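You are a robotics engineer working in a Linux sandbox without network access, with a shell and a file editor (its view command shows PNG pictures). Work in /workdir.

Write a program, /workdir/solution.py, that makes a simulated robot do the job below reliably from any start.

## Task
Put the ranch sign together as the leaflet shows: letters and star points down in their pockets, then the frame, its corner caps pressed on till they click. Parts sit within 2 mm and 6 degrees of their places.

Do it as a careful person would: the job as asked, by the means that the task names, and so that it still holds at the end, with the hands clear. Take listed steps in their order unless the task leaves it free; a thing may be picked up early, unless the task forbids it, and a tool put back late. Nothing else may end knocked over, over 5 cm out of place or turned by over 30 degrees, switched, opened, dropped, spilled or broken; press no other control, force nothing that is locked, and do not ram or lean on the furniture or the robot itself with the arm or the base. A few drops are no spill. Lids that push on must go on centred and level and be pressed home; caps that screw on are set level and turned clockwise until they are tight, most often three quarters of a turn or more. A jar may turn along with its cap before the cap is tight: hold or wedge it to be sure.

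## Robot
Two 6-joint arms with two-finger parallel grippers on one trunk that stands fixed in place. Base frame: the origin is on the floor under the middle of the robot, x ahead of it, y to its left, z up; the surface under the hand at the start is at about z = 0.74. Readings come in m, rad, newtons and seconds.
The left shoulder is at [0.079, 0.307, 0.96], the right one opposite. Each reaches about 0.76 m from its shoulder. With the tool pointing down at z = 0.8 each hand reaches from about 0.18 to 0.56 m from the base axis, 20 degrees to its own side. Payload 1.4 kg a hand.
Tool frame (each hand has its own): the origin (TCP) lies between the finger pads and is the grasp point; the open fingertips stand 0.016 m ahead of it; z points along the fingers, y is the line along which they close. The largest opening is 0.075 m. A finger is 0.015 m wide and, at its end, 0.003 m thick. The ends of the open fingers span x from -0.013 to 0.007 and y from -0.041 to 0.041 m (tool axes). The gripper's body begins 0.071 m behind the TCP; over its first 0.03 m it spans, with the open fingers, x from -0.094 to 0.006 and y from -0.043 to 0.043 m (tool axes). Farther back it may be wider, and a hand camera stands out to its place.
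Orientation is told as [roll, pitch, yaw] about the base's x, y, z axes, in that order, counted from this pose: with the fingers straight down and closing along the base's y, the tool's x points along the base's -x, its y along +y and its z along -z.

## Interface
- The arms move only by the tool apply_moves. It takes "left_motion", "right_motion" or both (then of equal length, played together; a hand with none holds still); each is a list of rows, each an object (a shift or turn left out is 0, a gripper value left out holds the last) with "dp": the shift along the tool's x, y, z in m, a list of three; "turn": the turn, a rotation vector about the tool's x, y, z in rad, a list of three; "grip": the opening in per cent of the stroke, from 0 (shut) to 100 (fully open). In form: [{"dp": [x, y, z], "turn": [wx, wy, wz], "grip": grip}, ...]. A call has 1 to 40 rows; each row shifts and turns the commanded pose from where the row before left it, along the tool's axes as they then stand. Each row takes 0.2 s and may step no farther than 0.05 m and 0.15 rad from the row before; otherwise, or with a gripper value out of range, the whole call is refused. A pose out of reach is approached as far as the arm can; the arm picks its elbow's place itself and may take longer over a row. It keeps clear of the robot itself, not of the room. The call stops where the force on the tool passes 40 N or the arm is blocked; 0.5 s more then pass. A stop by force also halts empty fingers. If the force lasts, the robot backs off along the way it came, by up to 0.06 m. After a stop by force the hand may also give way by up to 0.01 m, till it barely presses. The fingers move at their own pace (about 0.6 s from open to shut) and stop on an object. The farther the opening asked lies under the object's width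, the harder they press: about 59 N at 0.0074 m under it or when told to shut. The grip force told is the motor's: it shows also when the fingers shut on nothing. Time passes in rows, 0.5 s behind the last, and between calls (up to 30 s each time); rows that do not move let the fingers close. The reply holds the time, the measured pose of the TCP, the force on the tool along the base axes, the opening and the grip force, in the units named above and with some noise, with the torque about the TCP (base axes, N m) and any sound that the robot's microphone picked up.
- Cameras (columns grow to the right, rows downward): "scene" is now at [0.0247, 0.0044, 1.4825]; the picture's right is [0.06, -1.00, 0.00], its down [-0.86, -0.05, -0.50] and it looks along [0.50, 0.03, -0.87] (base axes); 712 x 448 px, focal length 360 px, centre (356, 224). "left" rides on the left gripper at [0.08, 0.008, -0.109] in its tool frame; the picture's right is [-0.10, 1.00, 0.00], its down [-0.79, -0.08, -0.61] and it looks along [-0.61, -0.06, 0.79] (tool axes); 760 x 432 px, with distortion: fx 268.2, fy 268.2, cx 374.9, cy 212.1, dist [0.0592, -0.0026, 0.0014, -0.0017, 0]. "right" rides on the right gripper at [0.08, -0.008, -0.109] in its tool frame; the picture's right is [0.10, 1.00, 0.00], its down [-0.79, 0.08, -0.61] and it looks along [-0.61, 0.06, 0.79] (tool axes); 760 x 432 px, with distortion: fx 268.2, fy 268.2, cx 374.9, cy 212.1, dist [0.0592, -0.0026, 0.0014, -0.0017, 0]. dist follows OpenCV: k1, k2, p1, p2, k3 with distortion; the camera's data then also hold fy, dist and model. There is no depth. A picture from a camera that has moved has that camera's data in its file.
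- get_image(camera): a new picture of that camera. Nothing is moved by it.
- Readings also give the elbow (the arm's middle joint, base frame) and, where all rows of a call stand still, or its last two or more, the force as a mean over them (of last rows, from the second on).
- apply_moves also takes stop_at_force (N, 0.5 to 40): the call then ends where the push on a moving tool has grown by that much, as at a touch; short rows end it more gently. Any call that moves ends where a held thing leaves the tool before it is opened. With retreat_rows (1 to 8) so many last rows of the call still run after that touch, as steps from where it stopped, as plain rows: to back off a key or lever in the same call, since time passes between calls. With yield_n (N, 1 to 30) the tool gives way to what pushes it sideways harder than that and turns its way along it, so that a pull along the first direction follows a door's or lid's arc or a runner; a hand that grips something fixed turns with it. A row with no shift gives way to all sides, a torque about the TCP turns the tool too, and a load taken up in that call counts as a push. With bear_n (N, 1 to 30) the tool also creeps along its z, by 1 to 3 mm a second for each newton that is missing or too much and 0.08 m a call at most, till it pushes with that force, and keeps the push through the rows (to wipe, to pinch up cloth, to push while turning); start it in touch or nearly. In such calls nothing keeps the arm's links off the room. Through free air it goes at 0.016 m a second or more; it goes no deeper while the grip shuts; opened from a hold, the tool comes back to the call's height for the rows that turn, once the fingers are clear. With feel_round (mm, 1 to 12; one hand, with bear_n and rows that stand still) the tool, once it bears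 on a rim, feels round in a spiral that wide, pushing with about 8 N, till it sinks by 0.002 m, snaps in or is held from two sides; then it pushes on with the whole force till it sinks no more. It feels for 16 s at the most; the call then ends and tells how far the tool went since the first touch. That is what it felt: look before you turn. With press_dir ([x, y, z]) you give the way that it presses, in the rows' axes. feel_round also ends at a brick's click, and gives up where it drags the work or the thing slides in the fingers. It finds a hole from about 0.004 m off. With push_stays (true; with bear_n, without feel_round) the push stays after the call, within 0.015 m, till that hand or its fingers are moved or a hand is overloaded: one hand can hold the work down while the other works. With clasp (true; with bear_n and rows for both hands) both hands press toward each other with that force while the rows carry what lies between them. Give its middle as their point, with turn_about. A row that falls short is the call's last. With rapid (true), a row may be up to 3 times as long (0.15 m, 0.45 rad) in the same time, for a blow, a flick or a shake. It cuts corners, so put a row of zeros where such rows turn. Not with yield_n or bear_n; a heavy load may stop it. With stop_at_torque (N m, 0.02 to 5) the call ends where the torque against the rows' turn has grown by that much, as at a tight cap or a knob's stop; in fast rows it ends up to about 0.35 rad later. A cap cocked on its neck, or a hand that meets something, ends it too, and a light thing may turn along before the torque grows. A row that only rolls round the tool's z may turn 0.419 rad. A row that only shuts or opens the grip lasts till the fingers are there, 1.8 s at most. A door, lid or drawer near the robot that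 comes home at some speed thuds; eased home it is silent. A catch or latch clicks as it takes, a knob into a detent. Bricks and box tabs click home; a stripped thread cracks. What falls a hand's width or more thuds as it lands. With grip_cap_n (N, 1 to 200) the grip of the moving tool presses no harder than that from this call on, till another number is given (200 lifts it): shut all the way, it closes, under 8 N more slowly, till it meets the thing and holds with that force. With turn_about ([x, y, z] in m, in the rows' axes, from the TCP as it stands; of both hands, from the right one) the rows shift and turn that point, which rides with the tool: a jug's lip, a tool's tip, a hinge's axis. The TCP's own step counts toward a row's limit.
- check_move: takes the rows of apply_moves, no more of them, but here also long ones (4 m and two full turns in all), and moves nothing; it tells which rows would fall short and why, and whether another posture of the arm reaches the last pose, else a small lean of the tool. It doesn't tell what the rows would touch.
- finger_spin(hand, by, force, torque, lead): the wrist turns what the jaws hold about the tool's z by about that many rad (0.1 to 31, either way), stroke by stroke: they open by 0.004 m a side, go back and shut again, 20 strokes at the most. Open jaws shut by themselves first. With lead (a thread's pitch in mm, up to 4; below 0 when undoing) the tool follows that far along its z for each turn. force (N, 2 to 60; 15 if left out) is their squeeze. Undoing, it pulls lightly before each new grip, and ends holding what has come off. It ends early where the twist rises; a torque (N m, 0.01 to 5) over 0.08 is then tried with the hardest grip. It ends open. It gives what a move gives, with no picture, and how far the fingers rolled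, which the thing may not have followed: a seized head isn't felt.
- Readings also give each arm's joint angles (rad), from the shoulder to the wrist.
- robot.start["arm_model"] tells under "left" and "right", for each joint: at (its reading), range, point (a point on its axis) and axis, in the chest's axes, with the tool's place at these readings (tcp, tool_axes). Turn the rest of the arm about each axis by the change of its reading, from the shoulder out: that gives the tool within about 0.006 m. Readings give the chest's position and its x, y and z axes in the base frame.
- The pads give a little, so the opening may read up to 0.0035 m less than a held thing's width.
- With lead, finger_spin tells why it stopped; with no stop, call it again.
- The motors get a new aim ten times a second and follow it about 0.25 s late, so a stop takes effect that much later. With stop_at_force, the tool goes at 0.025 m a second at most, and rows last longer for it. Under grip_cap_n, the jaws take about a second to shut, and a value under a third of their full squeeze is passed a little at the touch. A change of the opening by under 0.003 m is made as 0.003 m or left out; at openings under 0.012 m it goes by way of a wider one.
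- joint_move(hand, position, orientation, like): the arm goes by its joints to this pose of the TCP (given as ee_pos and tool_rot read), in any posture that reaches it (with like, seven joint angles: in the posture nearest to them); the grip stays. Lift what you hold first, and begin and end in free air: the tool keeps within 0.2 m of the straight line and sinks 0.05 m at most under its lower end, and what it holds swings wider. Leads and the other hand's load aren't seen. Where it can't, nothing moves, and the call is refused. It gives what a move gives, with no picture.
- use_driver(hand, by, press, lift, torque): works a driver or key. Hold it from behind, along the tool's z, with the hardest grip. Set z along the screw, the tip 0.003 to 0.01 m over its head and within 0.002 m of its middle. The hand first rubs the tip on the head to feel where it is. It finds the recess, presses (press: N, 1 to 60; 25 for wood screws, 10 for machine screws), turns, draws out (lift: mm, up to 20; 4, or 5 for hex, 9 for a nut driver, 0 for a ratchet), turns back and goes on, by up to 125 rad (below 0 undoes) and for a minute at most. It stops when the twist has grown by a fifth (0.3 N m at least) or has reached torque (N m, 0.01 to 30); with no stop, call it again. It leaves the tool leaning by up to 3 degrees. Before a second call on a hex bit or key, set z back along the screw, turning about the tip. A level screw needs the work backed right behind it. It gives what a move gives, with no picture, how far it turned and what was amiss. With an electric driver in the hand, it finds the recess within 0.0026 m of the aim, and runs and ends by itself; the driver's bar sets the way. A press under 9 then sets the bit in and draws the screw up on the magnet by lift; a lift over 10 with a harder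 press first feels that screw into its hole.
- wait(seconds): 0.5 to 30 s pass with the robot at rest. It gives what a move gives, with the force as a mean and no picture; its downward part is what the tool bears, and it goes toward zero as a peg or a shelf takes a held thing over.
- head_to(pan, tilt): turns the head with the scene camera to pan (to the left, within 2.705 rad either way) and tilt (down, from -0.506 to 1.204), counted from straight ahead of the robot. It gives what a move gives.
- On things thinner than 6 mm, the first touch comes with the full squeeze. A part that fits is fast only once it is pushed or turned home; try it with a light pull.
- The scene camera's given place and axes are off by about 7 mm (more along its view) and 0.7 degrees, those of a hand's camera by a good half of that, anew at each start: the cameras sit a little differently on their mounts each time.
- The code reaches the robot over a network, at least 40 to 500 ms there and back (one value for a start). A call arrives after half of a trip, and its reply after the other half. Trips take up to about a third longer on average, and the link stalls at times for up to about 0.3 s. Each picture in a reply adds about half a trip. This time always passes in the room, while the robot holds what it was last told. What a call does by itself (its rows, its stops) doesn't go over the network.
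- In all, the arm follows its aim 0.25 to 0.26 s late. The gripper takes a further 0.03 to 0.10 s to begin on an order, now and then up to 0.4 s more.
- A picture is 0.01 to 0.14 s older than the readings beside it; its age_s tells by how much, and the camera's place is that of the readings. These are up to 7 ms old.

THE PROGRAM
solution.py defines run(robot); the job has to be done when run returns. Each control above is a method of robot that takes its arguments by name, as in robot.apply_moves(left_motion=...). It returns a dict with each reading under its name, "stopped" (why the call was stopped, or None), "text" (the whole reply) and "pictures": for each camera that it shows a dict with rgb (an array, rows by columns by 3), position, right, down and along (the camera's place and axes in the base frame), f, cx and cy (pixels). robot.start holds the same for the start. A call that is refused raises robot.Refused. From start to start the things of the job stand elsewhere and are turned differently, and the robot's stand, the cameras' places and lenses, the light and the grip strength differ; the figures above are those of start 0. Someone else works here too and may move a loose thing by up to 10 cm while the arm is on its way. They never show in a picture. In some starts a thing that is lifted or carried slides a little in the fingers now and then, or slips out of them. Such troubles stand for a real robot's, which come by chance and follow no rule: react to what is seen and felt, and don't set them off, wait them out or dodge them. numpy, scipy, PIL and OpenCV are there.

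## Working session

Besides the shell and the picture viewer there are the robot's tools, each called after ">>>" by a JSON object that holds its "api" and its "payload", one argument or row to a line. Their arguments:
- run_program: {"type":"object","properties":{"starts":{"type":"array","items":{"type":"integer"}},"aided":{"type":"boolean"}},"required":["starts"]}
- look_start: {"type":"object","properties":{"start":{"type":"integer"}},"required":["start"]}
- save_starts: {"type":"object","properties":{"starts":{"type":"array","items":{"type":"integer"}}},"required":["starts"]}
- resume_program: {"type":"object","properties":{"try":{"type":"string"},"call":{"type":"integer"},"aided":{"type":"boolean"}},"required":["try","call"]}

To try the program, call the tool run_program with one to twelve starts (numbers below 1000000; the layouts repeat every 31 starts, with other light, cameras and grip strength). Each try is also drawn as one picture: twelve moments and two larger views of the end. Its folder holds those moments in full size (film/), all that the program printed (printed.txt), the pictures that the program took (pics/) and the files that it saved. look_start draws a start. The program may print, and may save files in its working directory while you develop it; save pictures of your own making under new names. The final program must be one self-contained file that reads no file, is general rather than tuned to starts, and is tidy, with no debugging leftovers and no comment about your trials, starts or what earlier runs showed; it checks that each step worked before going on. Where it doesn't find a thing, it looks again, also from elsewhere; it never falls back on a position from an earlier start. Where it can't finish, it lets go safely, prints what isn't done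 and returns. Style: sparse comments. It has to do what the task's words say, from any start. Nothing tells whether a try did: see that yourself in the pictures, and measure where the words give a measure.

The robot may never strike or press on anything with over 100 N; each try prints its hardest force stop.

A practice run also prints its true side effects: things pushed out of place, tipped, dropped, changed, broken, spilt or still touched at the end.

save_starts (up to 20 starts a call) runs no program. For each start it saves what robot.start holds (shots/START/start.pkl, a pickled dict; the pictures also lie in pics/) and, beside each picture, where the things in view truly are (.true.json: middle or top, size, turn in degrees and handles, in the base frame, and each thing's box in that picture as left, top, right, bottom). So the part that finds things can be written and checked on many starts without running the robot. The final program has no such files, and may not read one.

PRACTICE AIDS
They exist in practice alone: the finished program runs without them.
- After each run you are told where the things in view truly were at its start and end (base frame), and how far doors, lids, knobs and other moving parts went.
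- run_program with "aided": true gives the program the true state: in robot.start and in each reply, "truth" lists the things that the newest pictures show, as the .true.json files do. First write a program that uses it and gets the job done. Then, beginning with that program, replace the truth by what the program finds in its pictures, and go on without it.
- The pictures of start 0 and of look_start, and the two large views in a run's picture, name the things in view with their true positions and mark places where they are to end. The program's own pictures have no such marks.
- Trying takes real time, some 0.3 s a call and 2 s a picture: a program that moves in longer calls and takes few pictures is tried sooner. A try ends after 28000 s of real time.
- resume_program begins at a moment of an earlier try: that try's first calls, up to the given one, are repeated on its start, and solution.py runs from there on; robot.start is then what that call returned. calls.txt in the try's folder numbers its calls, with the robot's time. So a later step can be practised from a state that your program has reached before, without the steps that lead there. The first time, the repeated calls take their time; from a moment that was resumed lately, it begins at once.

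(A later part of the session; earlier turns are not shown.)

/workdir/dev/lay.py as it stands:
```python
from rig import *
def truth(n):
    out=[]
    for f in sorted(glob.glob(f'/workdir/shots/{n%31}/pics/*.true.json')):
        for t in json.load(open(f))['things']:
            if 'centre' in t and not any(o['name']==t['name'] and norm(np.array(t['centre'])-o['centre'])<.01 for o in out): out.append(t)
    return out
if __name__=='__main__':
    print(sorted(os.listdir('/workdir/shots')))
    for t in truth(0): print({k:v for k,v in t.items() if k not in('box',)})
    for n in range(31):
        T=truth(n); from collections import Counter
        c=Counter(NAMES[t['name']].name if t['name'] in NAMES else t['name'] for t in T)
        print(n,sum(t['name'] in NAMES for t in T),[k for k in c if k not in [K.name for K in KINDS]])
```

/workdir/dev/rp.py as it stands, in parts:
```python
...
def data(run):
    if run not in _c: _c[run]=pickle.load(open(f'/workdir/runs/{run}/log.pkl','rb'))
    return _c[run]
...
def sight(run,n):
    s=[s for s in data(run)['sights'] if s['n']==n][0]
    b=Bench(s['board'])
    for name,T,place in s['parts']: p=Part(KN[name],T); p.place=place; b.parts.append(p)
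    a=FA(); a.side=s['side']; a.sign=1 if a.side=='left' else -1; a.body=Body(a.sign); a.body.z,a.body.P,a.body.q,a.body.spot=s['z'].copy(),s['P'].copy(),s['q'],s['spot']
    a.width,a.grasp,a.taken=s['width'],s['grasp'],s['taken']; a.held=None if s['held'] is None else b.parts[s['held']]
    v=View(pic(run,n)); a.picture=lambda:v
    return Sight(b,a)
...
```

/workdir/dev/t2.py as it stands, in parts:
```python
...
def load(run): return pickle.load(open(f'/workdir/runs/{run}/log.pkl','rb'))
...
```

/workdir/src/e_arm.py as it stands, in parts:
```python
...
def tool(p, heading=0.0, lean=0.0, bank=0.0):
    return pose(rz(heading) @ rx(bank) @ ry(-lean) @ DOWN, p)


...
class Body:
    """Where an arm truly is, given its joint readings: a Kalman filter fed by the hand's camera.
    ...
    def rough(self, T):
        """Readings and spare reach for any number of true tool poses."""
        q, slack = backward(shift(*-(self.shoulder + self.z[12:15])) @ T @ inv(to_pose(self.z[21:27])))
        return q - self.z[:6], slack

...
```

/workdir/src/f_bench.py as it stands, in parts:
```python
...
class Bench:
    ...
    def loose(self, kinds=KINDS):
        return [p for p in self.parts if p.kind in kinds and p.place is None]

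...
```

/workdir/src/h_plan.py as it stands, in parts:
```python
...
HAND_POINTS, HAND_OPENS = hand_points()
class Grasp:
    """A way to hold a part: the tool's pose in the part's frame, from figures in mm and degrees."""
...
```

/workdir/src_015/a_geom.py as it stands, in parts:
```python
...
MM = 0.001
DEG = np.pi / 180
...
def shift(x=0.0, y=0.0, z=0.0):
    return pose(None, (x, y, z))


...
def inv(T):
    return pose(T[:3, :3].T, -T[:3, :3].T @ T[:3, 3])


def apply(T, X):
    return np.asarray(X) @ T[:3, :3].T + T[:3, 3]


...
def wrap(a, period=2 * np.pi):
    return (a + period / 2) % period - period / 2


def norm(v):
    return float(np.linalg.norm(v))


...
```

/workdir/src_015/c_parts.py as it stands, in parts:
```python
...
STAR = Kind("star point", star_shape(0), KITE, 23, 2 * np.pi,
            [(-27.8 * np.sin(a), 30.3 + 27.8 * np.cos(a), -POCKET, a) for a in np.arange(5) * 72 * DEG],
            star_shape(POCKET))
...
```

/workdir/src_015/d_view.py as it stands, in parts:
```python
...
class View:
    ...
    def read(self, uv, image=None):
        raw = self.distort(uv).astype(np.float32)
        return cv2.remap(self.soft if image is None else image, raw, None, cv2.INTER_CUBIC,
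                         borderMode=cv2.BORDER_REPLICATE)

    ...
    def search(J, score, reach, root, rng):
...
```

View /workdir/view/a.png

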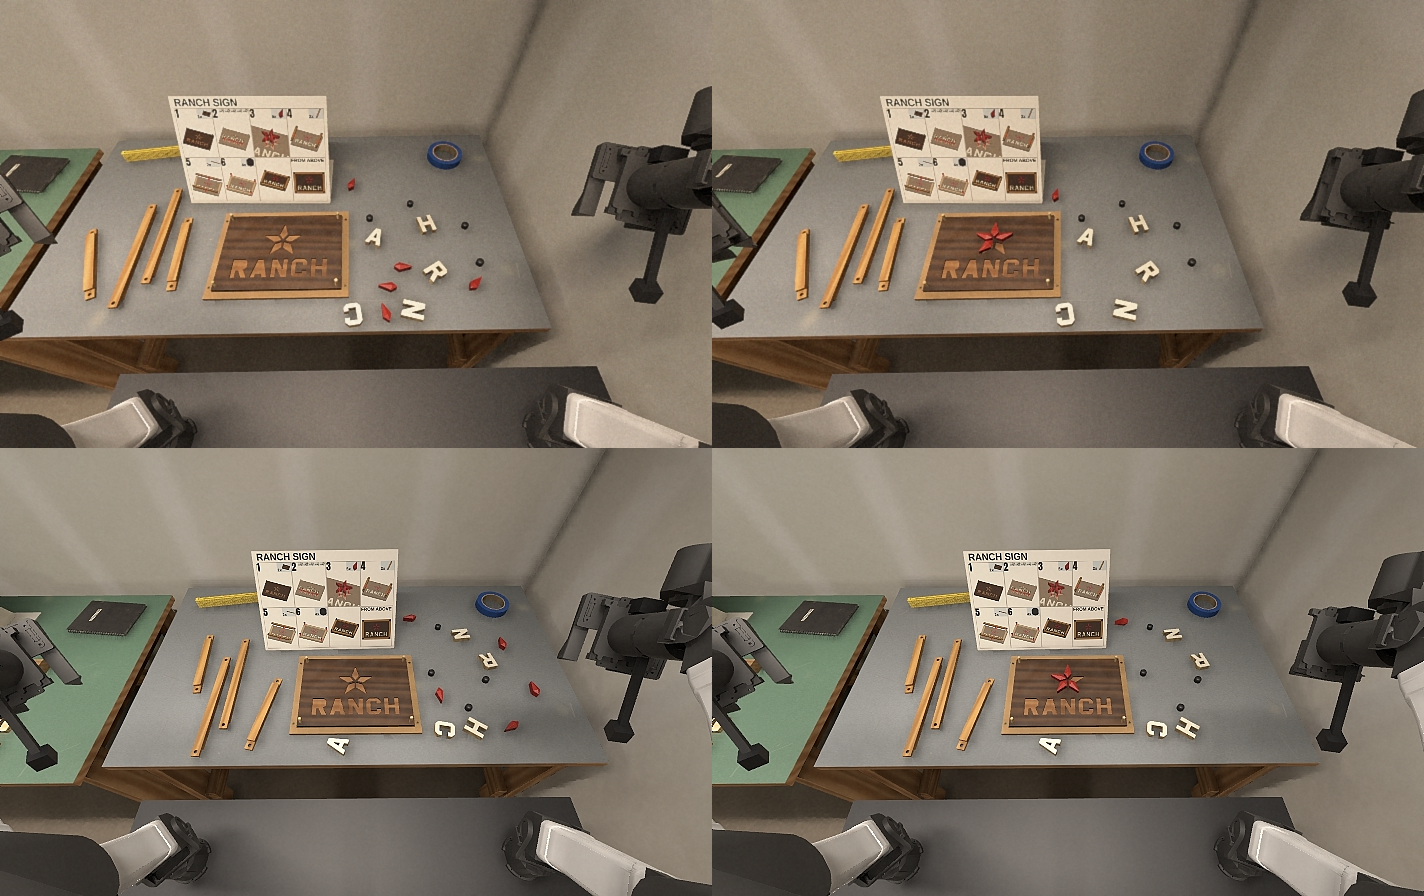

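View /workdir/view/b.png

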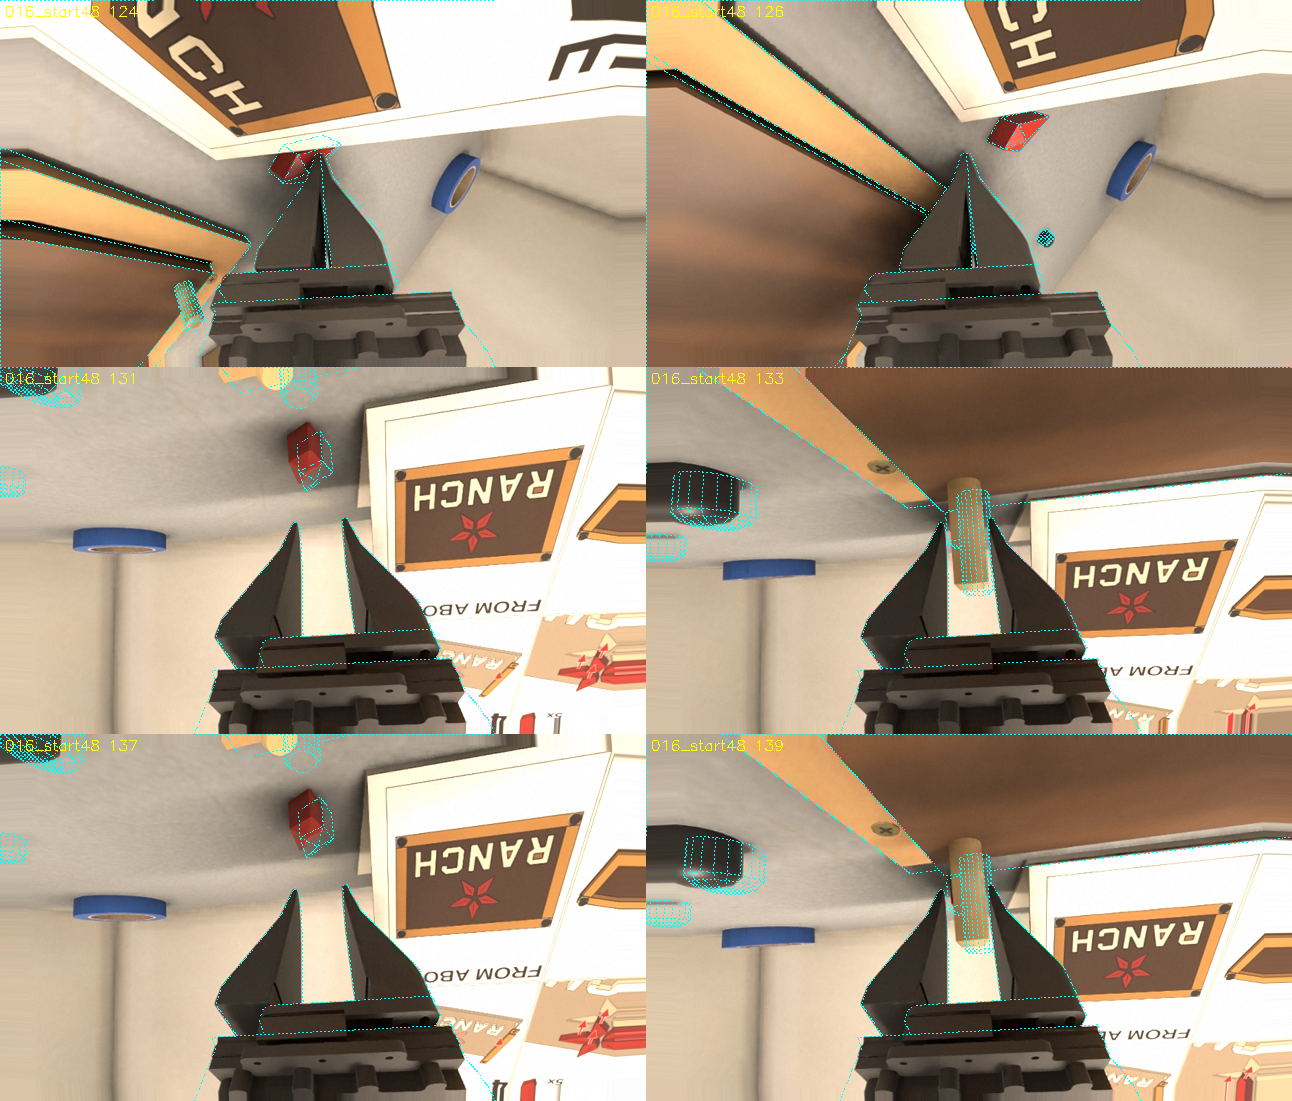

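```bash
cd /workdir; grep -n "" runs/016_start48/out.txt | sed -n '22,48p' | cut -c1-420
```

```text
22:#104 (via 21 0 ) look [0.474 0.199] 18 2 True []
23:215 DRAG star point left 40 [0.684 0.032] (via 21 0 ) #109 b0.57/212 d5.5 p0.75/174 [ 2.9 -5.7 -1. ] over [ 0.036 2.43 10.629] on [-1.948 2.74 -4.849] #113 off [-54.172 29.984 -18.254]
24:#115 look [0.474 0.199] 18 2 True []
25:240 DRAG star point left 40 [0.682 0.034] (via 21 0 ) #120 b0.55/209 d3.8 p0.69/160 [ 2.3 -6.1 -0.3] over [-0.538 0.901 14.755] on [-2.537 0.304 -5.802] #124 off [-51.549 26.676 -17.651]
26:#126 look [0.474 0.199] 18 2 True []
27:264 star point left lean 46 to None (via 21 0 ) #131 b0.00/0 p0.77/209 [ 7.2 -7.2 1.3] #133 p0.12/15 [0. 0. 0.] 
28:TROUBLE the part isn't between the fingers
29:(via 21 0 ) look [0.474 0.199] 18 2 True []
30:279 star point left lean 46 to None (via 21 0 ) #137 b0.00/0 p0.79/215 [ 7. -6.5 1.3] #139 p0.00/0 [0. 0. 0.] 
31:TROUBLE the part isn't between the fingers
32:(via 21 0 ) look [0.474 0.199] 18 2 True []
33:294 star point left lean 46 to None (via 21 0 ) #143 b0.00/0 p0.78/210 [ 6.5 -5.6 1.5] #145 p0.10/12 [0. 0. 0.] 
34:TROUBLE the part isn't between the fingers
35:(via 21 0 ) look [0.474 0.199] 18 2 True []
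36:309 star point left lean 46 to None (via 21 0 ) #149 b0.00/0 p0.79/216 [ 6.4 -5.4 1.4] #151 p0.11/14 [0. 0. 0.] 
37:TROUBLE the part isn't between the fingers
38:(via 21 0 ) look [0.474 0.199] 18 2 True []
39:324 star point left lean 46 to None (via 21 0 ) #155 b0.00/0 p0.78/212 [ 6.3 -5. 1.3] #157 p0.09/11 [0. 0. 0.] 
40:TROUBLE the part isn't between the fingers
41:(via 21 0 ) look [0.474 0.199] 18 2 True []
42:340 star point left lean 46 to None (via 21 0 ) #161 b0.00/0 p0.77/210 [ 5.9 -4. 1.4] #163 p0.11/14 [0. 0. 0.] 
43:TROUBLE the part isn't between the fingers
44:(via 21 0 ) look [0.474 0.199] 18 2 True []
45:355 star point left lean 46 to None (via 21 0 ) #167 b0.59/93 d2.2 p0.84/248 [ 2.6 -5.2 1.1] #169 p0.26/59 [0. 0. 0.] 
46:TROUBLE the part isn't between the fingers
47:(via 21 0 ) look [0.474 0.199] 18 2 True []
48:371 star point left lean 46 to None (via 21 0 ) #173 b0.00/0 p0.89/266 [ 3.5 -6.9 0.5] #175 p0.56/122 [0.3 0.6 0.3] miss [-1.7 0.4 -0.8] w-0.8 w-1.3 
```

```bash
cd /workdir; ls runs; grep -l "left the tool\|thud" runs/*/out.txt runs/*/printed.txt 2>/dev/null; grep -c "" runs/01[0-6]*/out.txt; grep -n "STOP\|thud" runs/*/out.txt | cut -c1-260 | head -40; cat runs/016_start42/out.txt | head -12 | cut -c1-500
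```

```text
002_start1
004_start0
005_start0
006_start0
006_start4
007_start11
007_start12
007_start17
007_start19
007_start2
007_start26
007_start6
007_start7
008_start18
008_start29
009_start3
010_start24
010_start28
010_start4
011_start24
011_start3
011_start4
012_start13
012_start24
012_start3
012_start4
013_start0
013_start3
013_start4
014_start0
014_start19
014_start4
015_start31
015_start35
015_start43
015_start44
015_start55
015_start59
016_start42
016_start48
016_start50
runs/013_start0/out.txt
runs/013_start4/out.txt
runs/014_start0/out.txt
runs/014_start19/out.txt
runs/014_start4/out.txt
runs/015_start31/out.txt
runs/015_start43/out.txt
runs/015_start44/out.txt
runs/016_start42/out.txt
runs/012_start13/out.txt:62
runs/012_start24/out.txt:71
runs/012_start3/out.txt:66
runs/012_start4/out.txt:69
runs/013_start0/out.txt:146
runs/013_start3/out.txt:108
runs/013_start4/out.txt:108
runs/014_start0/out.txt:86
runs/014_start19/out.txt:72
runs/014_start4/out.txt:101
runs/015_start31/out.txt:83
runs/015_start35/out.txt:81
runs/015_start43/out.txt:156
runs/015_start44/out.txt:132
runs/015_start55/out.txt:126
runs/015_start59/out.txt:117
runs/016_start42/out.txt:86
runs/016_start48/out.txt:56
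runs/016_start50/out.txt:82
runs/013_start0/out.txt:106:STOP stopped in row 8 (left hand): the held thing left the tool; the commanded pose is now the measured one
runs/013_start4/out.txt:68:STOP stopped in row 14 (right hand): the held thing left the tool; the commanded pose is now the measured one
runs/014_start0/out.txt:46:STOP stopped in row 9 (left hand): the held thing left the tool; the commanded pose is now the measured one
runs/014_start0/out.txt:56:STOP stopped in row 10 (right hand): the held thing left the tool; the commanded pose is now the measured one
runs/014_start19/out.txt:25:STOP stopped in row 9 (right hand): the held thing left the tool; the commanded pose is now the measured one
runs/014_start4/out.txt:36:STOP stopped in row 15 (right hand): the held thing left the tool; the commanded pose is now the measured one
runs/014_start4/out.txt:68:  try 0 #301 b0.40/473 d0.0 h0.67 [-0. 0. 0.5 -0. -1.4 0.1] (10.5 -0.6 16.7) (11.0 -1.2 16.8) (10.0 3.7 18.7) (-3.4 1.2 1.2) (-4.4 4.0 -2.1) [-0.1, -0.2, 14.3] None (-7.7 3.6 -6.7) [-1.7, -0.5, 21.3] None STOP stopped in row 7 (right
runs/015_start31/out.txt:32:278 star point left lean 20 to 0 #140 b0.85/1032 d4.0 p0.71/171 [-0.7 1. 0.5] #142 p0.56/150 [-0. 0.2 0.2] miss [-0. -0.3 0.6] HEARD thud w-20.8
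runs/015_start31/out.txt:33:HEARD thud 
runs/015_start43/out.txt:72:  try 1 HEARD snap #327 b0.40/630 d0.0 h0.48|0.66 [ 2. 0. 1. 0.2 -15.4 0.9] (0.0 1.1 -6.8) (-2.0 2.2 -10.6) STOP stopped in row 6 (right hand): the arm was blocked; the commanded pose is now the measured one
runs/015_start43/out.txt:75:(via 21 0 ) STOP stopped in row 11 (right hand): the arm was blocked; the commanded pose is now the measured one
runs/015_start43/out.txt:76:HEARD thud (resync [-21.8 -1.8 -53.3 5.4 -2.5 -3.6] )
runs/015_start43/out.txt:152:STOP stopped in row 16 (left hand): the force on the tool passed its limit at 47 N (the readings are from after the stop); the commanded pose is now the me
runs/015_start44/out.txt:56:443 star point right lean 28 to 1 #203 b0.71/1011 d0.8 p0.70/169 [-2.5 0.6 0.5] #205 p0.50/132 [-0. 0.1 -0.1] miss [-0.9 -0.3 -0.2] STOP stopped in row 1 (right hand): the held thing left the tool; the commanded pose is now the meas
runs/016_start42/out.txt:4:  try 0 STOP stopped in row 24 (left hand): the held thing left the tool; the commanded pose is now the measured one
look [0.49 0.093] 18 2 True []
5 star point left lean 0 to 1 #6 b0.89/1104 d10.1 #8 b0.87/1245 d1.9 #10 b0.89/867 d1.9 #12 b0.90/1025 d1.5 calibrated left 4
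#14 b0.82/233 d3.5 p0.87/194 [ 0.4 -1.3 -0.7] #16 p0.74/209 [ 0. -0.1 -0. ] miss [-0.8 1.4 -2. ] miss [-1.5 0.7 -0.7] w-1.0 w-1.4 
  try 0 STOP stopped in row 24 (left hand): the held thing left the tool; the commanded pose is now the measured one

TROUBLE stopped in row 24 (left hand): the held thing left the tool; the commanded pose is now the measured one
look [0.49 0.093] 18 2 True [('star point', 0.65)]
47 star point left lean 0 to 3 #24 b0.89/1158 d1.0 p0.23/46 [0. 0. 0.] p0.23/46 [0. 0. 0.] 
TROUBLE the part isn't where it was
look [0.49 0.093] 18 2 True [('star point', 0.66)]
60 star point left lean 0 to 1 #28 b0.87/923 d0.4 p0.20/41 [0. 0. 0.] p0.20/40 [0. 0. 0.] 
TROUBLE the part isn't where it was
```

```bash
cd /workdir; for x in "013_start0 106" "013_start4 68" "014_start0 46" "014_start0 56" "014_start19 25" "014_start4 36" "015_start44 56"; do set -- $x; echo "== $1"; sed -n "$(($2-2)),$(($2+1))p" runs/$1/out.txt | cut -c1-330; done; cd dev; python - <<'E'
from rp import *
d=data('016_start42')['log']
for i,l in enumerate(d[15:22],16):
    r=l['reply']; print(i,l['name'],r.get('clock'),r.get('left_ee_pos'),r.get('left_gripper_width'),r.get('left_grip_force'),r.get('heard'),r.get('stopped'), len(l['args'].get('left_motion',[])))
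    for t in r.get('truth',[]):
        if t['name']=='star point' and i in (19,20,22): print('    ',t)
E
```

```text
== 013_start0

TROUBLE the part doesn't go in
STOP stopped in row 8 (left hand): the held thing left the tool; the commanded pose is now the measured one
Traceback (most recent call last):
== 013_start4

TROUBLE the part doesn't go in
STOP stopped in row 14 (right hand): the held thing left the tool; the commanded pose is now the measured one
Traceback (most recent call last):
== 014_start0

TROUBLE the part doesn't go in
STOP stopped in row 9 (left hand): the held thing left the tool; the commanded pose is now the measured one
look [0.481 0.115] 17 3 True []
== 014_start0

TROUBLE the part doesn't go in
STOP stopped in row 10 (right hand): the held thing left the tool; the commanded pose is now the measured one
look [0.481 0.115] 16 2 True []
== 014_start19

TROUBLE the part doesn't go in
STOP stopped in row 9 (right hand): the held thing left the tool; the commanded pose is now the measured one
look [0.493 0.002] 17 2 True []
== 014_start4

TROUBLE the part doesn't go in
STOP stopped in row 15 (right hand): the held thing left the tool; the commanded pose is now the measured one
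look [0.384 0.053] 17 4 True []
== 015_start44
TROUBLE the fingers didn't close on the part
look [0.389 0.056] 18 3 True []
443 star point right lean 28 to 1 #203 b0.71/1011 d0.8 p0.70/169 [-2.5 0.6 0.5] #205 p0.50/132 [-0. 0.1 -0.1] miss [-0.9 -0.3 -0.2] STOP stopped in row 1 (right hand): the held thing left the tool; the commanded pose is now the measured one

16 get_image None None None None None None 0
17 apply_moves 32.3 [0.3031, -0.1605, 0.7682] 0.0349 0.0 None None 2
18 apply_moves 34.4 [0.3033, -0.161, 0.77] 0.0198 14.0 None None 1
19 apply_moves 36.0 [0.3034, -0.161, 0.7702] 0.0194 50.7 None None 1
     {'name': 'star point', 'centre': [0.31, -0.151, 0.752], 'size': [0.022, 0.046, 0.023], 'yaw': 156.0, 'tilt': 0, 'foot_top_z': [0.74, 0.764]}
     {'name': 'star point', 'centre': [0.419, -0.38, 0.751], 'size': [0.022, 0.046, 0.023], 'yaw': 144.0, 'tilt': 0, 'foot_top_z': [0.74, 0.763]}
     {'name': 'star point', 'centre': [0.789, -0.166, 0.751], 'size': [0.022, 0.046, 0.023], 'yaw': 101.0, 'tilt': 0, 'foot_top_z': [0.74, 0.763]}
     {'name': 'star point', 'centre': [0.345, -0.261, 0.751], 'size': [0.022, 0.046, 0.023], 'yaw': 131.0, 'tilt': 0, 'foot_top_z': [0.74, 0.763]}
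     {'name': 'star point', 'centre': [0.631, -0.294, 0.751], 'size': [0.022, 0.046, 0.023], 'yaw': -135.0, 'tilt': 0, 'foot_top_z': [0.74, 0.763]}
20 apply_moves 42.0 [0.4297, 0.0344, 0.8282] 0.0 38.7 None stopped in row 24 (left hand): the held thing left the tool; the commanded pose is now the measured one 39
     {'name': 'star point', 'centre': [0.426, 0.045, 0.766], 'size': [0.022, 0.046, 0.023], 'yaw': -26.0, 'tilt': 90, 'foot_top_z': [0.748, 0.783]}
     {'name': 'star point', 'centre': [0.419, -0.38, 0.751], 'size': [0.022, 0.046, 0.023], 'yaw': 144.0, 'tilt': 0, 'foot_top_z': [0.74, 0.763]}
     {'name': 'star point', 'centre': [0.789, -0.166, 0.751], 'size': [0.022, 0.046, 0.023], 'yaw': 101.0, 'tilt': 0, 'foot_top_z': [0.74, 0.763]}
     {'name': 'star point', 'centre': [0.345, -0.261, 0.751], 'size': [0.022, 0.046, 0.023], 'yaw': 131.0, 'tilt': 0, 'foot_top_z': [0.74, 0.763]}
     {'name': 'star point', 'centre': [0.631, -0.294, 0.751], 'size': [0.022, 0.046, 0.023], 'yaw': -135.0, 'tilt': 0, 'foot_top_z': [0.74, 0.763]}
21 apply_moves 46.9 [0.2644, 0.5048, 1.0916] 0.0 38.7 None None 20
22 get_image None None None None None None 0
     {'name': 'star point', 'centre': [0.426, 0.045, 0.766], 'size': [0.022, 0.046, 0.023], 'yaw': -26.0, 'tilt': 90, 'foot_top_z': [0.748, 0.783]}
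     {'name': 'star point', 'centre': [0.419, -0.38, 0.751], 'size': [0.022, 0.046, 0.023], 'yaw': 144.0, 'tilt': 0, 'foot_top_z': [0.74, 0.763]}
     {'name': 'star point', 'centre': [0.789, -0.166, 0.751], 'size': [0.022, 0.046, 0.023], 'yaw': 101.0, 'tilt': 0, 'foot_top_z': [0.74, 0.763]}
     {'name': 'star point', 'centre': [0.345, -0.261, 0.751], 'size': [0.022, 0.046, 0.023], 'yaw': 131.0, 'tilt': 0, 'foot_top_z': [0.74, 0.763]}
     {'name': 'star point', 'centre': [0.631, -0.294, 0.751], 'size': [0.022, 0.046, 0.023], 'yaw': -135.0, 'tilt': 0, 'foot_top_z': [0.74, 0.763]}
```

```bash
cd /workdir; grep -c "isn't where" runs/01*/out.txt | grep -v ":0"; grep -n -B1 "isn't where" runs/01[0-5]*/out.txt | grep -v TROUBLE | grep -v "^--" | cut -c1-220 | head -30; echo; python - <<'E'
import re,glob
for f in sorted(glob.glob('/workdir/runs/01[1-6]*/out.txt')):
    s=open(f).read(); out=[]
    n=0
    for m in re.finditer(r'(try \d+|w-?[\d.]+\s*\n?)[^#\n]*#(\d+) b[\d./]+ (?:d[\d.]+ )?h([\d.|]+) \[([^\]]*)\]',s):
        v=[float(x) for x in m.group(4).split()]; n+=1
        if max(map(abs,v[:3]))>4 or abs(v[4])>5: out.append((m.group(2),m.group(3),v))
    print(f[14:-8],n,out[:6])
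E
```

```text
runs/013_start0/out.txt:32
runs/013_start3/out.txt:19
runs/013_start4/out.txt:17
runs/014_start0/out.txt:1
runs/014_start19/out.txt:3
runs/014_start4/out.txt:3
runs/015_start31/out.txt:1
runs/015_start44/out.txt:1
runs/015_start55/out.txt:11
runs/015_start59/out.txt:6
runs/016_start42/out.txt:25
runs/016_start50/out.txt:21
runs/013_start0/out.txt-3-#14 b0.84/651 d1.7 p0.01/5 [0. 0. 0.] p0.24/187 [0. 0. 0.] 
runs/013_start0/out.txt-6-27 short rail left lean 10 to 1 #18 b0.86/1032 d1.5 p0.21/156 [0. 0. 0.] p0.21/154 [0. 0. 0.] 
runs/013_start0/out.txt-9-35 short rail left lean -15 to 1 #22 b0.79/895 d1.7 p0.18/65 [0. 0. 0.] p0.18/64 [0. 0. 0.] 
runs/013_start0/out.txt-12-44 short rail left lean 20 to 0 #26 b0.83/944 d0.9 p0.29/111 [0. 0. 0.] p0.29/111 [0. 0. 0.] 
runs/013_start0/out.txt-15-53 short rail left lean 0 to 1 #30 b0.88/1045 d0.9 p0.26/139 [0. 0. 0.] p0.23/139 [0. 0. 0.] 
runs/013_start0/out.txt-18-62 short rail left lean 10 to 1 #34 b0.89/1087 d0.5 p0.39/164 [0. 0. 0.] p0.39/164 [0. 0. 0.] 
runs/013_start0/out.txt-21-70 short rail left lean -15 to 1 #38 b0.83/972 d0.7 p0.25/84 [0. 0. 0.] p0.25/78 [0. 0. 0.] 
runs/013_start0/out.txt-24-79 short rail left lean 0 to 1 #42 b0.81/1007 d0.7 p0.38/170 [0. 0. 0.] p0.38/170 [0. 0. 0.] 
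runs/013_start0/out.txt-27-88 short rail left lean 10 to 1 #46 b0.87/1061 d0.8 p0.28/153 [0. 0. 0.] p0.28/152 [0. 0. 0.] 
runs/013_start0/out.txt-30-96 short rail left lean 28 to 0 #50 b0.82/916 d0.5 p0.14/82 [0. 0. 0.] p0.14/81 [0. 0. 0.] 
runs/013_start0/out.txt-33-105 short rail left lean 20 to 0 #54 b0.90/1067 d0.3 p0.27/125 [0. 0. 0.] p0.27/125 [0. 0. 0.] 
runs/013_start0/out.txt-36-114 short rail left lean -15 to 1 #58 b0.80/916 d1.2 p0.18/62 [0. 0. 0.] p0.20/68 [0. 0. 0.] 
runs/013_start0/out.txt-39-123 short rail left lean 20 to 0 #62 b0.83/960 d0.4 p0.24/127 [0. 0. 0.] p0.24/127 [0. 0. 0.] 
runs/013_start0/out.txt-42-132 short rail left lean 0 to 1 #66 b0.87/1054 d0.8 p0.33/155 [0. 0. 0.] p0.33/155 [0. 0. 0.] 
runs/013_start0/out.txt-45-140 short rail left lean 10 to 1 #70 b0.90/1082 d0.2 p0.27/173 [0. 0. 0.] p0.27/173 [0. 0. 0.] 
runs/013_start0/out.txt-48-149 short rail left lean 28 to 0 #74 b0.92/1050 d0.7 p0.17/122 [0. 0. 0.] p0.17/122 [0. 0. 0.] 
runs/013_start0/out.txt-51-158 long rail left lean 0 to 1 #78 b0.78/270 d0.8 p0.18/68 [0. 0. 0.] p0.18/68 [0. 0. 0.] 
runs/013_start0/out.txt-54-167 long rail left lean 10 to 1 #82 b0.85/286 d0.4 p0.19/83 [0. 0. 0.] p0.19/83 [0. 0. 0.] 
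runs/013_start0/out.txt-57-175 long rail left lean -15 to 1 #86 b0.88/355 d1.0 p0.01/4 [0. 0. 0.] p0.01/3 [0. 0. 0.] 
runs/013_start0/out.txt-60-185 long rail left lean 20 to 1 #90 b0.88/260 d0.2 p0.22/90 [0. 0. 0.] p0.22/90 [0. 0. 0.] 
runs/013_start0/out.txt-63-194 long rail left lean 0 to 1 #94 b0.85/333 d0.6 p0.18/59 [0. 0. 0.] p0.18/60 [0. 0. 0.] 
runs/013_start0/out.txt-66-202 long rail left lean 10 to 1 #98 b0.81/288 d0.2 p0.23/103 [0. 0. 0.] p0.23/103 [0. 0. 0.] 
runs/013_start0/out.txt-69-211 long rail left lean 0 to 1 #102 b0.78/266 d0.6 p0.16/63 [0. 0. 0.] p0.16/63 [0. 0. 0.] 
runs/013_start0/out.txt-72-220 long rail left lean -15 to 1 #106 b0.81/360 d1.0 p0.00/0 [0. 0. 0.] p0.00/0 [0. 0. 0.] 
runs/013_start0/out.txt-75-229 long rail left lean 10 to 1 #110 b0.85/270 d0.3 p0.22/92 [0. 0. 0.] p0.22/92 [0. 0. 0.] 
runs/013_start0/out.txt-78-238 long rail left lean 28 to 1 #114 b0.88/225 d0.3 p0.22/86 [0. 0. 0.] p0.22/86 [0. 0. 0.] 
runs/013_start0/out.txt-81-246 long rail left lean 20 to 1 #118 b0.89/247 d0.5 p0.27/123 [0. 0. 0.] p0.27/124 [0. 0. 0.] 
runs/013_start0/out.txt-84-254 long rail left lean -15 to 1 #122 b0.89/362 d0.8 p0.02/5 [0. 0. 0.] p0.02/5 [0. 0. 0.] 
runs/013_start0/out.txt-87-264 long rail left lean 20 to 1 #126 b0.88/232 d0.3 p0.23/95 [0. 0. 0.] p0.23/95 [0. 0. 0.] 
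runs/013_start0/out.txt-90-272 long rail left lean 0 to 1 #130 b0.82/314 d0.4 p0.17/58 [0. 0. 0.] p0.17/58 [0. 0. 0.] 

012_start13 0 []
012_start24 0 []
012_start3 0 []
012_start4 0 []
013_start0 4 []
013_start3 8 []
013_start4 6 []
014_start0 29 [('276', '0.53|0.66', [-1.1, 0.1, 5.4, 0.2, -2.5, -0.4])]
014_start19 9 []
014_start4 29 [('121', '0.45|0.63', [-10.7, 0.4, 12.4, -0.4, 17.2, -0.7])]
015_start31 26 []
015_start35 29 [('280', '0.44|0.74', [-1.5, -0.1, -1.9, 0.1, 6.7, -0.0])]
015_start43 63 [('256', '0.72', [-1.7, -0.2, -0.9, -0.1, 6.3, 0.0]), ('327', '0.48|0.66', [2.0, 0.0, 1.0, 0.2, -15.4, 0.9]), ('342', '0.50|0.61', [5.0, -0.3, -3.4, -1.3, -6.0, -0.4]), ('382', '0.33|0.44', [3.0, 0.1, -6.0, 0.3, -2.5, -0.4]), ('484', '0.47|0.66', [5.4, 0.0, -7.0, 0.3, -1.7, 0.3]), ('559', '0.16|0.27', [3.3, -0.2, -7.7, 0.4, 3.8, -0.2])]
015_start44 38 [('247', '0.44|0.77', [9.9, 0.1, -2.8, 1.2, -19.2, 1.6]), ('337', '0.66', [-0.4, 0.2, -2.5, -0.3, 5.9, -0.1])]
015_start55 36 []
015_start59 38 []
016_start42 0 []
016_start48 7 [('23', '0.73', [4.3, -0.2, -3.0, 0.4, -2.8, 0.1])]
016_start50 4 [('63', '0.51|0.53', [-4.1, -0.2, 2.5, -0.7, 1.0, -0.4])]
```

```bash
cd /workdir/dev; cat common.py | head -60; cat build.py; cat p1.py; python - <<'E'
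from common import *
b=Body(1)
for roll in (90,):
  for L in (30,35,40,46,50,53,56,60,63,66,70):
    out=[]
    for h in (0.004,0.014,0.022):
        rs=np.arange(0.6,0.8,0.001)
        T=np.array([tool((0.06+r,0.3,0.74+h),np.pi/2,0,-L*DEG)@shift(-0.0009,-0.0028,-0.0155) for r in rs])
        q,s=b.rough(T); out.append(rs[s>0.001].max())
    print(L,np.round(out,3))
for L in (35,41,46,50,53):
    g=Grasp(0,0,0,20,0,5.5,17.5,L)
    rs=np.arange(0.6,0.8,0.001)
    T=np.array([shift(0.06+r,0.3,0.74)@g.T for r in rs]); q,s=b.rough(T)
    X=apply(T[0],HAND_POINTS)
    print('grasp',L,rs[s>0.004].max().round(3),rs[s>0.001].max().round(3),(X[HAND_POINTS[:,0]>0.06,2].min()-0.74).round(4))
E
```

```text
import os
os.environ['OMP_NUM_THREADS']=os.environ['OPENBLAS_NUM_THREADS']='1'
import glob,pickle,time,json,sys
def note(*a,**k): pass
def keep_sight(s): pass
def mmdeg(T): return (to_vec(T)/spread(1,1,1,1,1,1)).round(1)
for _f in sorted(glob.glob('/workdir/src/*.py')): exec(compile(open(_f).read(),_f,'exec'))
np.set_printoptions(suppress=True,precision=4,linewidth=200)
def save(n,im): cv2.imwrite('/workdir/view/'+n+'.png',np.ascontiguousarray(np.clip(im,0,255).astype('u1')[...,::-1]) if im.ndim==3 else im)
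def pics(run):
    L=pickle.load(open(f'/workdir/runs/{run}/log.pkl','rb')); out={}
    for i,l in enumerate(L):
        if l['name']=='get_image':
            c=l['args']['camera']; p=dict(l['reply']['pictures'][c]); p.update(cam=c,tag=l.get('tag'),state=l['state'],cmd=l.get('cmd')); out[i]=p
    return out
def overlay(v,items,scale=2,roi=None,col=(0,255,255)):
    ids,_,_=v.paint(items)
    x0,y0,x1,y1=roi or (0,0,v.w,v.h)
    U,V=np.meshgrid((np.arange(int((x1-x0)*scale))+.5)/scale-.5+x0,(np.arange(int((y1-y0)*scale))+.5)/scale-.5+y0)
    im=v.read(np.stack([U,V],-1),v.rgb)
    k=ids[np.round((V+.5)*FINE-.5).astype(int).clip(0,ids.shape[0]-1),np.round((U+.5)*FINE-.5).astype(int).clip(0,ids.shape[1]-1)]
    e=(k!=np.roll(k,1,0))|(k!=np.roll(k,1,1)); e&=((np.arange(e.shape[0])[:,None]//2+np.arange(e.shape[1])//2)%2==0)
    im[e]=col; return im
def montage(t,n):
    t=list(t)
    while len(t)%n: t.append(t[0]*0)
    return np.vstack([np.hstack(t[j:j+n]) for j in range(0,len(t),n)])
def label(im,s): return cv2.putText(np.ascontiguousarray(np.clip(im,0,255).astype('u1')),str(s),(4,16),0,.5,(255,255,0),1)
_COL=[(230,25,75),(60,180,75),(0,130,200),(245,130,48),(145,30,180),(70,200,200),(240,50,230),(128,128,0),(0,0,0),(128,0,0),(0,0,128),(128,128,128)]
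def plot(sets,title='',xl=None,yl=None,size=(430,330),line=False):
    im=np.full((size[1],size[0],3),255,'u1'); X=np.concatenate([np.ravel(s[0]) for s in sets]); Y=np.concatenate([np.ravel(s[1]) for s in sets])
    xl=xl or (X.min(),X.max()+1e-9); yl=yl or (Y.min(),Y.max()+1e-9)
    f=lambda x,y:(int(30+(x-xl[0])/(xl[1]-xl[0])*(size[0]-40)),int(size[1]-18-(y-yl[0])/(yl[1]-yl[0])*(size[1]-38)))
    def ticks(a,b):
        st=10**np.floor(np.log10((b-a)/3)); st*=[k for k in (1,2,5,10) if (b-a)/(st*k)<9][0]; return np.arange(np.ceil(a/st),b/st+1e-9)*st
    for x in ticks(*xl): cv2.line(im,f(x,yl[0]),f(x,yl[1]),(220,220,220)); cv2.putText(im,'%g'%round(x,6),(f(x,0)[0]-8,size[1]-4),0,.35,(0,0,0))
    for y in ticks(*yl): cv2.line(im,f(xl[0],y),f(xl[1],y),(220,220,220)); cv2.putText(im,'%g'%round(y,6),(1,f(0,y)[1]+3),0,.35,(0,0,0))
    for k,s in enumerate(sets):
        P=[f(x,y) for x,y in zip(s[0],s[1])]
        for p in P: cv2.circle(im,p,2,_COL[k%12],-1)
        if line: cv2.polylines(im,[np.array(P)],False,_COL[k%12])
    cv2.putText(im,title,(34,13),0,.45,(0,0,0)); return im
import glob,sys,re
src=''.join(open(f).read() for f in sorted(glob.glob('/workdir/src/*.py')))
if sys.argv[1]=='final':
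    src=''.join(l for l in src.splitlines(True) if not l.rstrip().endswith('#DEV')).replace('dev_stages(STAGES)','STAGES').replace('except Trouble as trouble:  #','except Trouble:  #')
else:
    src="import os\nos.environ['OMP_NUM_THREADS']=os.environ['OPENBLAS_NUM_THREADS']='1'\n"+src+open('/workdir/dev/devblock.py').read()+'_CFG = dict(%s)\n'%(sys.argv[2] if len(sys.argv)>2 else '')
open('/workdir/solution.py','w').write(src); compile(src,'solution.py','exec'); print(len(src.splitlines()),'lines')
from lay import *
from collections import Counter
class FakeArm:
    def __init__(s,side): s.side=side; s.sign=1 if side=='left' else -1; s.body=Body(s.sign)
S=pickle.load(open(sys.argv[1],'rb')); done=set(); arms=[FakeArm('left'),FakeArm('right')]
for k,p in S.items():
    n=int(k.split('start')[1])%31
    if n in done or (len(sys.argv)>2 and n not in eval(sys.argv[2])): continue
    done.add(n); s=Survey(View(p)); b=s.bench; b.parts=[q for q in s.loose_parts() if q.score>.7]; b.others=s.obstacles(b.parts); o=[]; t0=time.time(); moves=0
    for kinds in (LETTER_KINDS,[STAR],[SHORT],[LONG],[CAP]):
        last=None
        for it in range(25):
            parts=sorted(b.loose(kinds),key=lambda p:(p is not last,KINDS.index(p.kind),norm((p.T-b.board)[:2,3])))
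            if not parts: break
            for part in parts:
                P=Planner(b,arms,part,Counter()); m=P.best()
                if m: break
            if m:
                moves+=1; w=(' '+part.kind.name[:2]+':')*(part is not last)+'%s%d'%(m.arm.side[0].upper(),round(m.grasp.lean/DEG))+('(%.0f)'%P.total if P.total>6 and part is not last else '')
                if m.place is not None and getattr(m.entries[0],'bank',0): w+='b%d'%round(m.entries[0].bank/DEG)
                part.T=m.end; part.place=m.place; last=part; o.append(w); continue
            for part in parts:
                d=best_drag(b,arms,part)
                if d: break
            r=min(norm(part.T[:2,3]-a.body.shoulder[:2]) for a in arms)
            if d:
                o.append(' ~%s r%.3f %s%d/%.0f'%(part.kind.name[:2],r,d.arm.side[0],tilt_of(d.T@pose(DOWN))/DEG,1e3*d.arm.body.rough(d.T)[1])); part.T=d.stroke@part.T; last=None
            else:
                o.append(' NONE %s r%.3f'%(part.kind.name,r)); part.place=b.open_places(part.kind)[0]; part.T=b.goal(part.kind,part.place)
    print(n,moves,'%.0fs'%(time.time()-t0),''.join(o))
30 [0.658 0.658 0.658]
35 [0.677 0.677 0.677]
40 [0.695 0.695 0.695]
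46 [0.714 0.714 0.715]
50 [0.725 0.726 0.726]
53 [0.732 0.733 0.734]
56 [0.739 0.74  0.741]
60 [0.746 0.748 0.749]
63 [0.75  0.752 0.754]
66 [0.754 0.756 0.757]
70 [0.757 0.759 0.761]
grasp 35 0.639 0.642 0.0492
grasp 41 0.662 0.665 0.034
grasp 46 0.681 0.684 0.0212
grasp 50 0.694 0.697 0.0108
grasp 53 0.703 0.706 0.003
```

```bash
cd /workdir/dev; python -c "import mujoco" 2>&1 | tail -1; grep -n DRAG ../runs/016_start48/out.txt ../runs/016_start50/out.txt | cut -c1-260; python - <<'E'
from rp import *
for run,ns in (('016_start48',[102,104,113,115,124,126]),('016_start50',[73,75])):
    for n in ns:
        S=sight(run,n); T=S.arm.at; tips=[apply(T,np.array([x,y,15.5])*MM) for x in (6.3,-4.5) for y in (2.8,-2.8)]
        tips=sorted(tips,key=lambda p:p[2])[:2]
        p=min(S.bench.loose([STAR]),key=lambda p:norm((p.T-T)[:2,3]))
        tr=[t for t in data(run)['log'][n-1]['reply']['truth'] if t['name']=='star point' and t['centre'][0]>.6]
        print(run,n,[ (apply(inv(p.T),t)*1e3).round(1) for t in tips],'dir',(p.T[:3,:3].T@T[:3,2]).round(2),[(t['centre'],t['yaw'],t['tilt']) for t in tr])
E
python - <<'E'
import re,glob
import numpy as np
from collections import defaultdict
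R=defaultdict(list)
for f in sorted(glob.glob('/workdir/runs/01[56]*/out.txt')):
    kind=None
    for l in open(f):
        m=re.match(r'\d+ (star|short|long|cap|[RANCH]) ',l)
        if m: kind=m.group(1) if len(m.group(1))>1 else 'letter'
        m=re.search(r'end \[([^\]]*)\] (HOME|FAIL)',l)
        if m and kind in('letter','star'): R[kind,m.group(2)].append(float(m.group(1).split()[2]))
for k,v in R.items(): print(k,np.sort(v))
E
```

```text
../runs/016_start48/out.txt:21:192 DRAG star point left 56 [0.718 0.014] (via 21 0 ) #98 b0.00/0 p0.88/215 [ 1.6 -0.9 -0.6] over [-0.605 1.509 8.617] on [ 0.733 0.073 -1.656] #102 off [-47.343 16.902 1.31 ]
../runs/016_start48/out.txt:23:215 DRAG star point left 40 [0.684 0.032] (via 21 0 ) #109 b0.57/212 d5.5 p0.75/174 [ 2.9 -5.7 -1. ] over [ 0.036 2.43 10.629] on [-1.948 2.74 -4.849] #113 off [-54.172 29.984 -18.254]
../runs/016_start48/out.txt:25:240 DRAG star point left 40 [0.682 0.034] (via 21 0 ) #120 b0.55/209 d3.8 p0.69/160 [ 2.3 -6.1 -0.3] over [-0.538 0.901 14.755] on [-2.537 0.304 -5.802] #124 off [-51.549 26.676 -17.651]
../runs/016_start50/out.txt:18:129 DRAG star point right 63 [ 0.799 -0.188] (via 21 0 ) #69 b0.00/0 p0.96/277 [-1.5 3.3 -0.3] over [-0.668 1.028 11.546] on [-1.603 0.987 -4.37 ] #73 off [-59.916 -5.764 -22.53 ]
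../runs/016_start50/out.txt:20:149 DRAG star point right 56 [ 0.783 -0.186] #80 b0.00/0 p0.30/83 [0. 0. 0.] p0.30/84 [0. 0. 0.] 
../runs/016_start50/out.txt:23:160 DRAG star point right 56 [ 0.783 -0.186] #84 b0.00/0 p0.27/76 [0. 0. 0.] p0.26/75 [0. 0. 0.] 
../runs/016_start50/out.txt:26:170 DRAG star point right 56 [ 0.783 -0.186] #88 b0.00/0 p0.26/74 [0. 0. 0.] p0.27/76 [0. 0. 0.] 
../runs/016_start50/out.txt:29:180 DRAG star point right 56 [ 0.783 -0.186] #92 b0.00/0 p0.24/70 [0. 0. 0.] p0.25/72 [0. 0. 0.] 
../runs/016_start50/out.txt:32:190 DRAG star point right 56 [ 0.783 -0.186] #96 b0.00/0 p0.28/78 [0. 0. 0.] p0.27/75 [0. 0. 0.] 
../runs/016_start50/out.txt:35:200 DRAG star point right 56 [ 0.783 -0.186] #100 b0.00/0 p0.26/74 [0. 0. 0.] p0.28/72 [0. 0. 0.] 
../runs/016_start50/out.txt:38:211 DRAG star point right 56 [ 0.783 -0.186] #104 b0.00/0 p0.28/73 [0. 0. 0.] p0.28/74 [0. 0. 0.] 
../runs/016_start50/out.txt:41:221 DRAG star point right 56 [ 0.783 -0.186] #108 b0.00/0 p0.27/77 [0. 0. 0.] p0.27/77 [0. 0. 0.] 
../runs/016_start50/out.txt:44:232 DRAG star point right 56 [ 0.783 -0.186] #112 b0.00/0 p0.28/80 [0. 0. 0.] p0.27/77 [0. 0. 0.] 
../runs/016_start50/out.txt:47:242 DRAG star point right 56 [ 0.783 -0.186] #116 b0.00/0 p0.29/76 [0. 0. 0.] p0.29/80 [0. 0. 0.] 
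../runs/016_start50/out.txt:50:253 DRAG star point right 56 [ 0.783 -0.186] #120 b0.00/0 p0.27/76 [0. 0. 0.] p0.26/74 [0. 0. 0.] 
../runs/016_start50/out.txt:53:262 DRAG star point right 56 [ 0.783 -0.186] #124 b0.00/0 p0.26/75 [0. 0. 0.] p0.25/72 [0. 0. 0.] 
../runs/016_start50/out.txt:56:273 DRAG star point right 56 [ 0.783 -0.186] #128 b0.00/0 p0.26/74 [0. 0. 0.] p0.28/72 [0. 0. 0.] 
../runs/016_start50/out.txt:59:283 DRAG star point right 56 [ 0.783 -0.186] #132 b0.00/0 p0.28/71 [0. 0. 0.] p0.28/71 [0. 0. 0.] 
../runs/016_start50/out.txt:62:294 DRAG star point right 56 [ 0.783 -0.186] #136 b0.00/0 p0.27/77 [0. 0. 0.] p0.26/75 [0. 0. 0.] 
../runs/016_start50/out.txt:65:304 DRAG star point right 56 [ 0.783 -0.186] #140 b0.00/0 p0.26/74 [0. 0. 0.] p0.26/74 [0. 0. 0.] 
../runs/016_start50/out.txt:68:315 DRAG star point right 56 [ 0.783 -0.186] #144 b0.00/0 p0.26/74 [0. 0. 0.] p0.26/74 [0. 0. 0.] 
../runs/016_start50/out.txt:71:325 DRAG star point right 56 [ 0.783 -0.186] #148 b0.00/0 p0.26/73 [0. 0. 0.] p0.27/76 [0. 0. 0.] 
../runs/016_start50/out.txt:74:336 DRAG star point right 56 [ 0.783 -0.186] #152 b0.00/0 p0.27/77 [0. 0. 0.] p0.27/76 [0. 0. 0.] 
../runs/016_start50/out.txt:77:346 DRAG star point right 56 [ 0.783 -0.186] #156 b0.00/0 p0.24/70 [0. 0. 0.] p0.25/71 [0. 0. 0.] 
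016_start48 102 [array([-5.9,  5.6, 17.9]), array([ 4.9,  6.2, 17.9])] dir [-0.04  0.83 -0.56] [([0.725, 0.011, 0.751], -114.0, 0)]
016_start48 104 [array([ -2.5, -45.1,  20.9]), array([  8.2, -44.4,  21. ])] dir [-0.05  0.83 -0.56] [([0.691, 0.03, 0.751], -114.0, 0)]
016_start48 113 [array([ 5.4,  2.1, 15. ]), array([-5.3,  3.3, 15. ])] dir [ 0.07  0.63 -0.77] [([0.69, 0.03, 0.751], -114.0, 0)]
016_start48 115 [array([ -9.2, -55.6,   1.3]), array([  1.6, -56.8,   1.4])] dir [ 0.07  0.59 -0.8 ] [([0.688, 0.032, 0.751], -113.0, 0)]
016_start48 124 [array([-3.1,  3.6, 13.8]), array([ 7.7,  2.2, 13.8])] dir [ 0.08  0.63 -0.78] [([0.688, 0.032, 0.751], -113.0, 0)]
016_start48 126 [array([ -8.1, -51.9,   1.8]), array([  2.6, -53.3,   1.9])] dir [ 0.09  0.61 -0.79] [([0.682, 0.037, 0.751], -112.0, 0)]
016_start50 73 [array([ 9.6, -9.9, 15.6]), array([ 9.1,  0.9, 15.7])] dir [ 0.88  0.05 -0.47] [([0.785, -0.192, 0.752], 7.0, 2)]
016_start50 75 [array([-49. ,  -9.1,  -2.4]), array([-49.7,   1.7,  -2.3])] dir [ 0.86  0.06 -0.51] [([0.766, -0.19, 0.748], 81.0, 90)]
('star', 'HOME') [-1.  -0.8 -0.8 -0.7 -0.7 -0.5  0.2  0.5  3.1]
```

```bash
cd /workdir/dev; cat lay.py | head -30; ls ../shots | tr '\n' ' '; python - <<'E'
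from lay import *
import json
for n in range(31):
    f=f'/workdir/shots/{n}/'
    js=glob.glob(f+'**/*scene*.true.json',recursive=True)
    if not js: print(n,'none'); continue
    T=json.load(open(js[0]))
    T=T if isinstance(T,list) else T.get('things',T)
    o=[]
    for t in T:
        if 'centre' not in t: continue
        c=np.array(t['centre'][:2]); d=min((c-(0.06,0.3),c-(0.06,-0.3)),key=norm)
        if norm(d)>0.665 and any(w in t['name'] for w in ('star','letter','cap','rail')):
            o.append('%s r%.3f rel%d'%(t['name'],norm(d),round(np.degrees(wrap(np.radians(t.get('yaw',0))-np.arctan2(d[1],d[0]))))))
    print(n,len(T),o)
E
```

```text
from rig import *
def truth(n):
    out=[]
    for f in sorted(glob.glob(f'/workdir/shots/{n%31}/pics/*.true.json')):
        for t in json.load(open(f))['things']:
            if 'centre' in t and not any(o['name']==t['name'] and norm(np.array(t['centre'])-o['centre'])<.01 for o in out): out.append(t)
    return out
if __name__=='__main__':
    print(sorted(os.listdir('/workdir/shots')))
    for t in truth(0): print({k:v for k,v in t.items() if k not in('box',)})
    for n in range(31):
        T=truth(n); from collections import Counter
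        c=Counter(NAMES[t['name']].name if t['name'] in NAMES else t['name'] for t in T)
        print(n,sum(t['name'] in NAMES for t in T),[k for k in c if k not in [K.name for K in KINDS]])
0 1 10 11 12 13 14 15 16 17 18 19 2 20 21 22 23 24 25 26 27 28 29 3 30 4 5 6 7 8 9 0 16 ['corner cap r0.666 rel-180']
1 16 []
2 16 ['star point r0.707 rel16']
3 16 []
4 16 []
5 16 ['long frame rail r0.667 rel-31']
6 16 ['wooden r letter r0.705 rel174']
7 16 ['star point r0.715 rel-59', 'long frame rail r0.683 rel-66']
8 16 []
9 16 []
10 16 []
11 16 ['star point r0.741 rel91']
12 16 []
13 16 []
14 16 []
15 16 []
16 16 []
17 16 ['star point r0.725 rel-91']
18 16 ['wooden h letter r0.686 rel130']
19 16 ['star point r0.732 rel-1', 'corner cap r0.684 rel174']
20 16 []
21 16 []
22 16 []
23 16 []
24 16 []
25 16 []
26 16 ['star point r0.695 rel76']
27 16 []
28 16 []
29 16 ['wooden r letter r0.693 rel-160']
30 16 []
```

```bash
cd /workdir/dev; python rp.py "[('016_start48',[102,104,113,124]),('016_start50',[73])]" "n=4,scale=2.6,roi=(300,120,430,250),raw=True,board=False"
```

```text
(no output)
```

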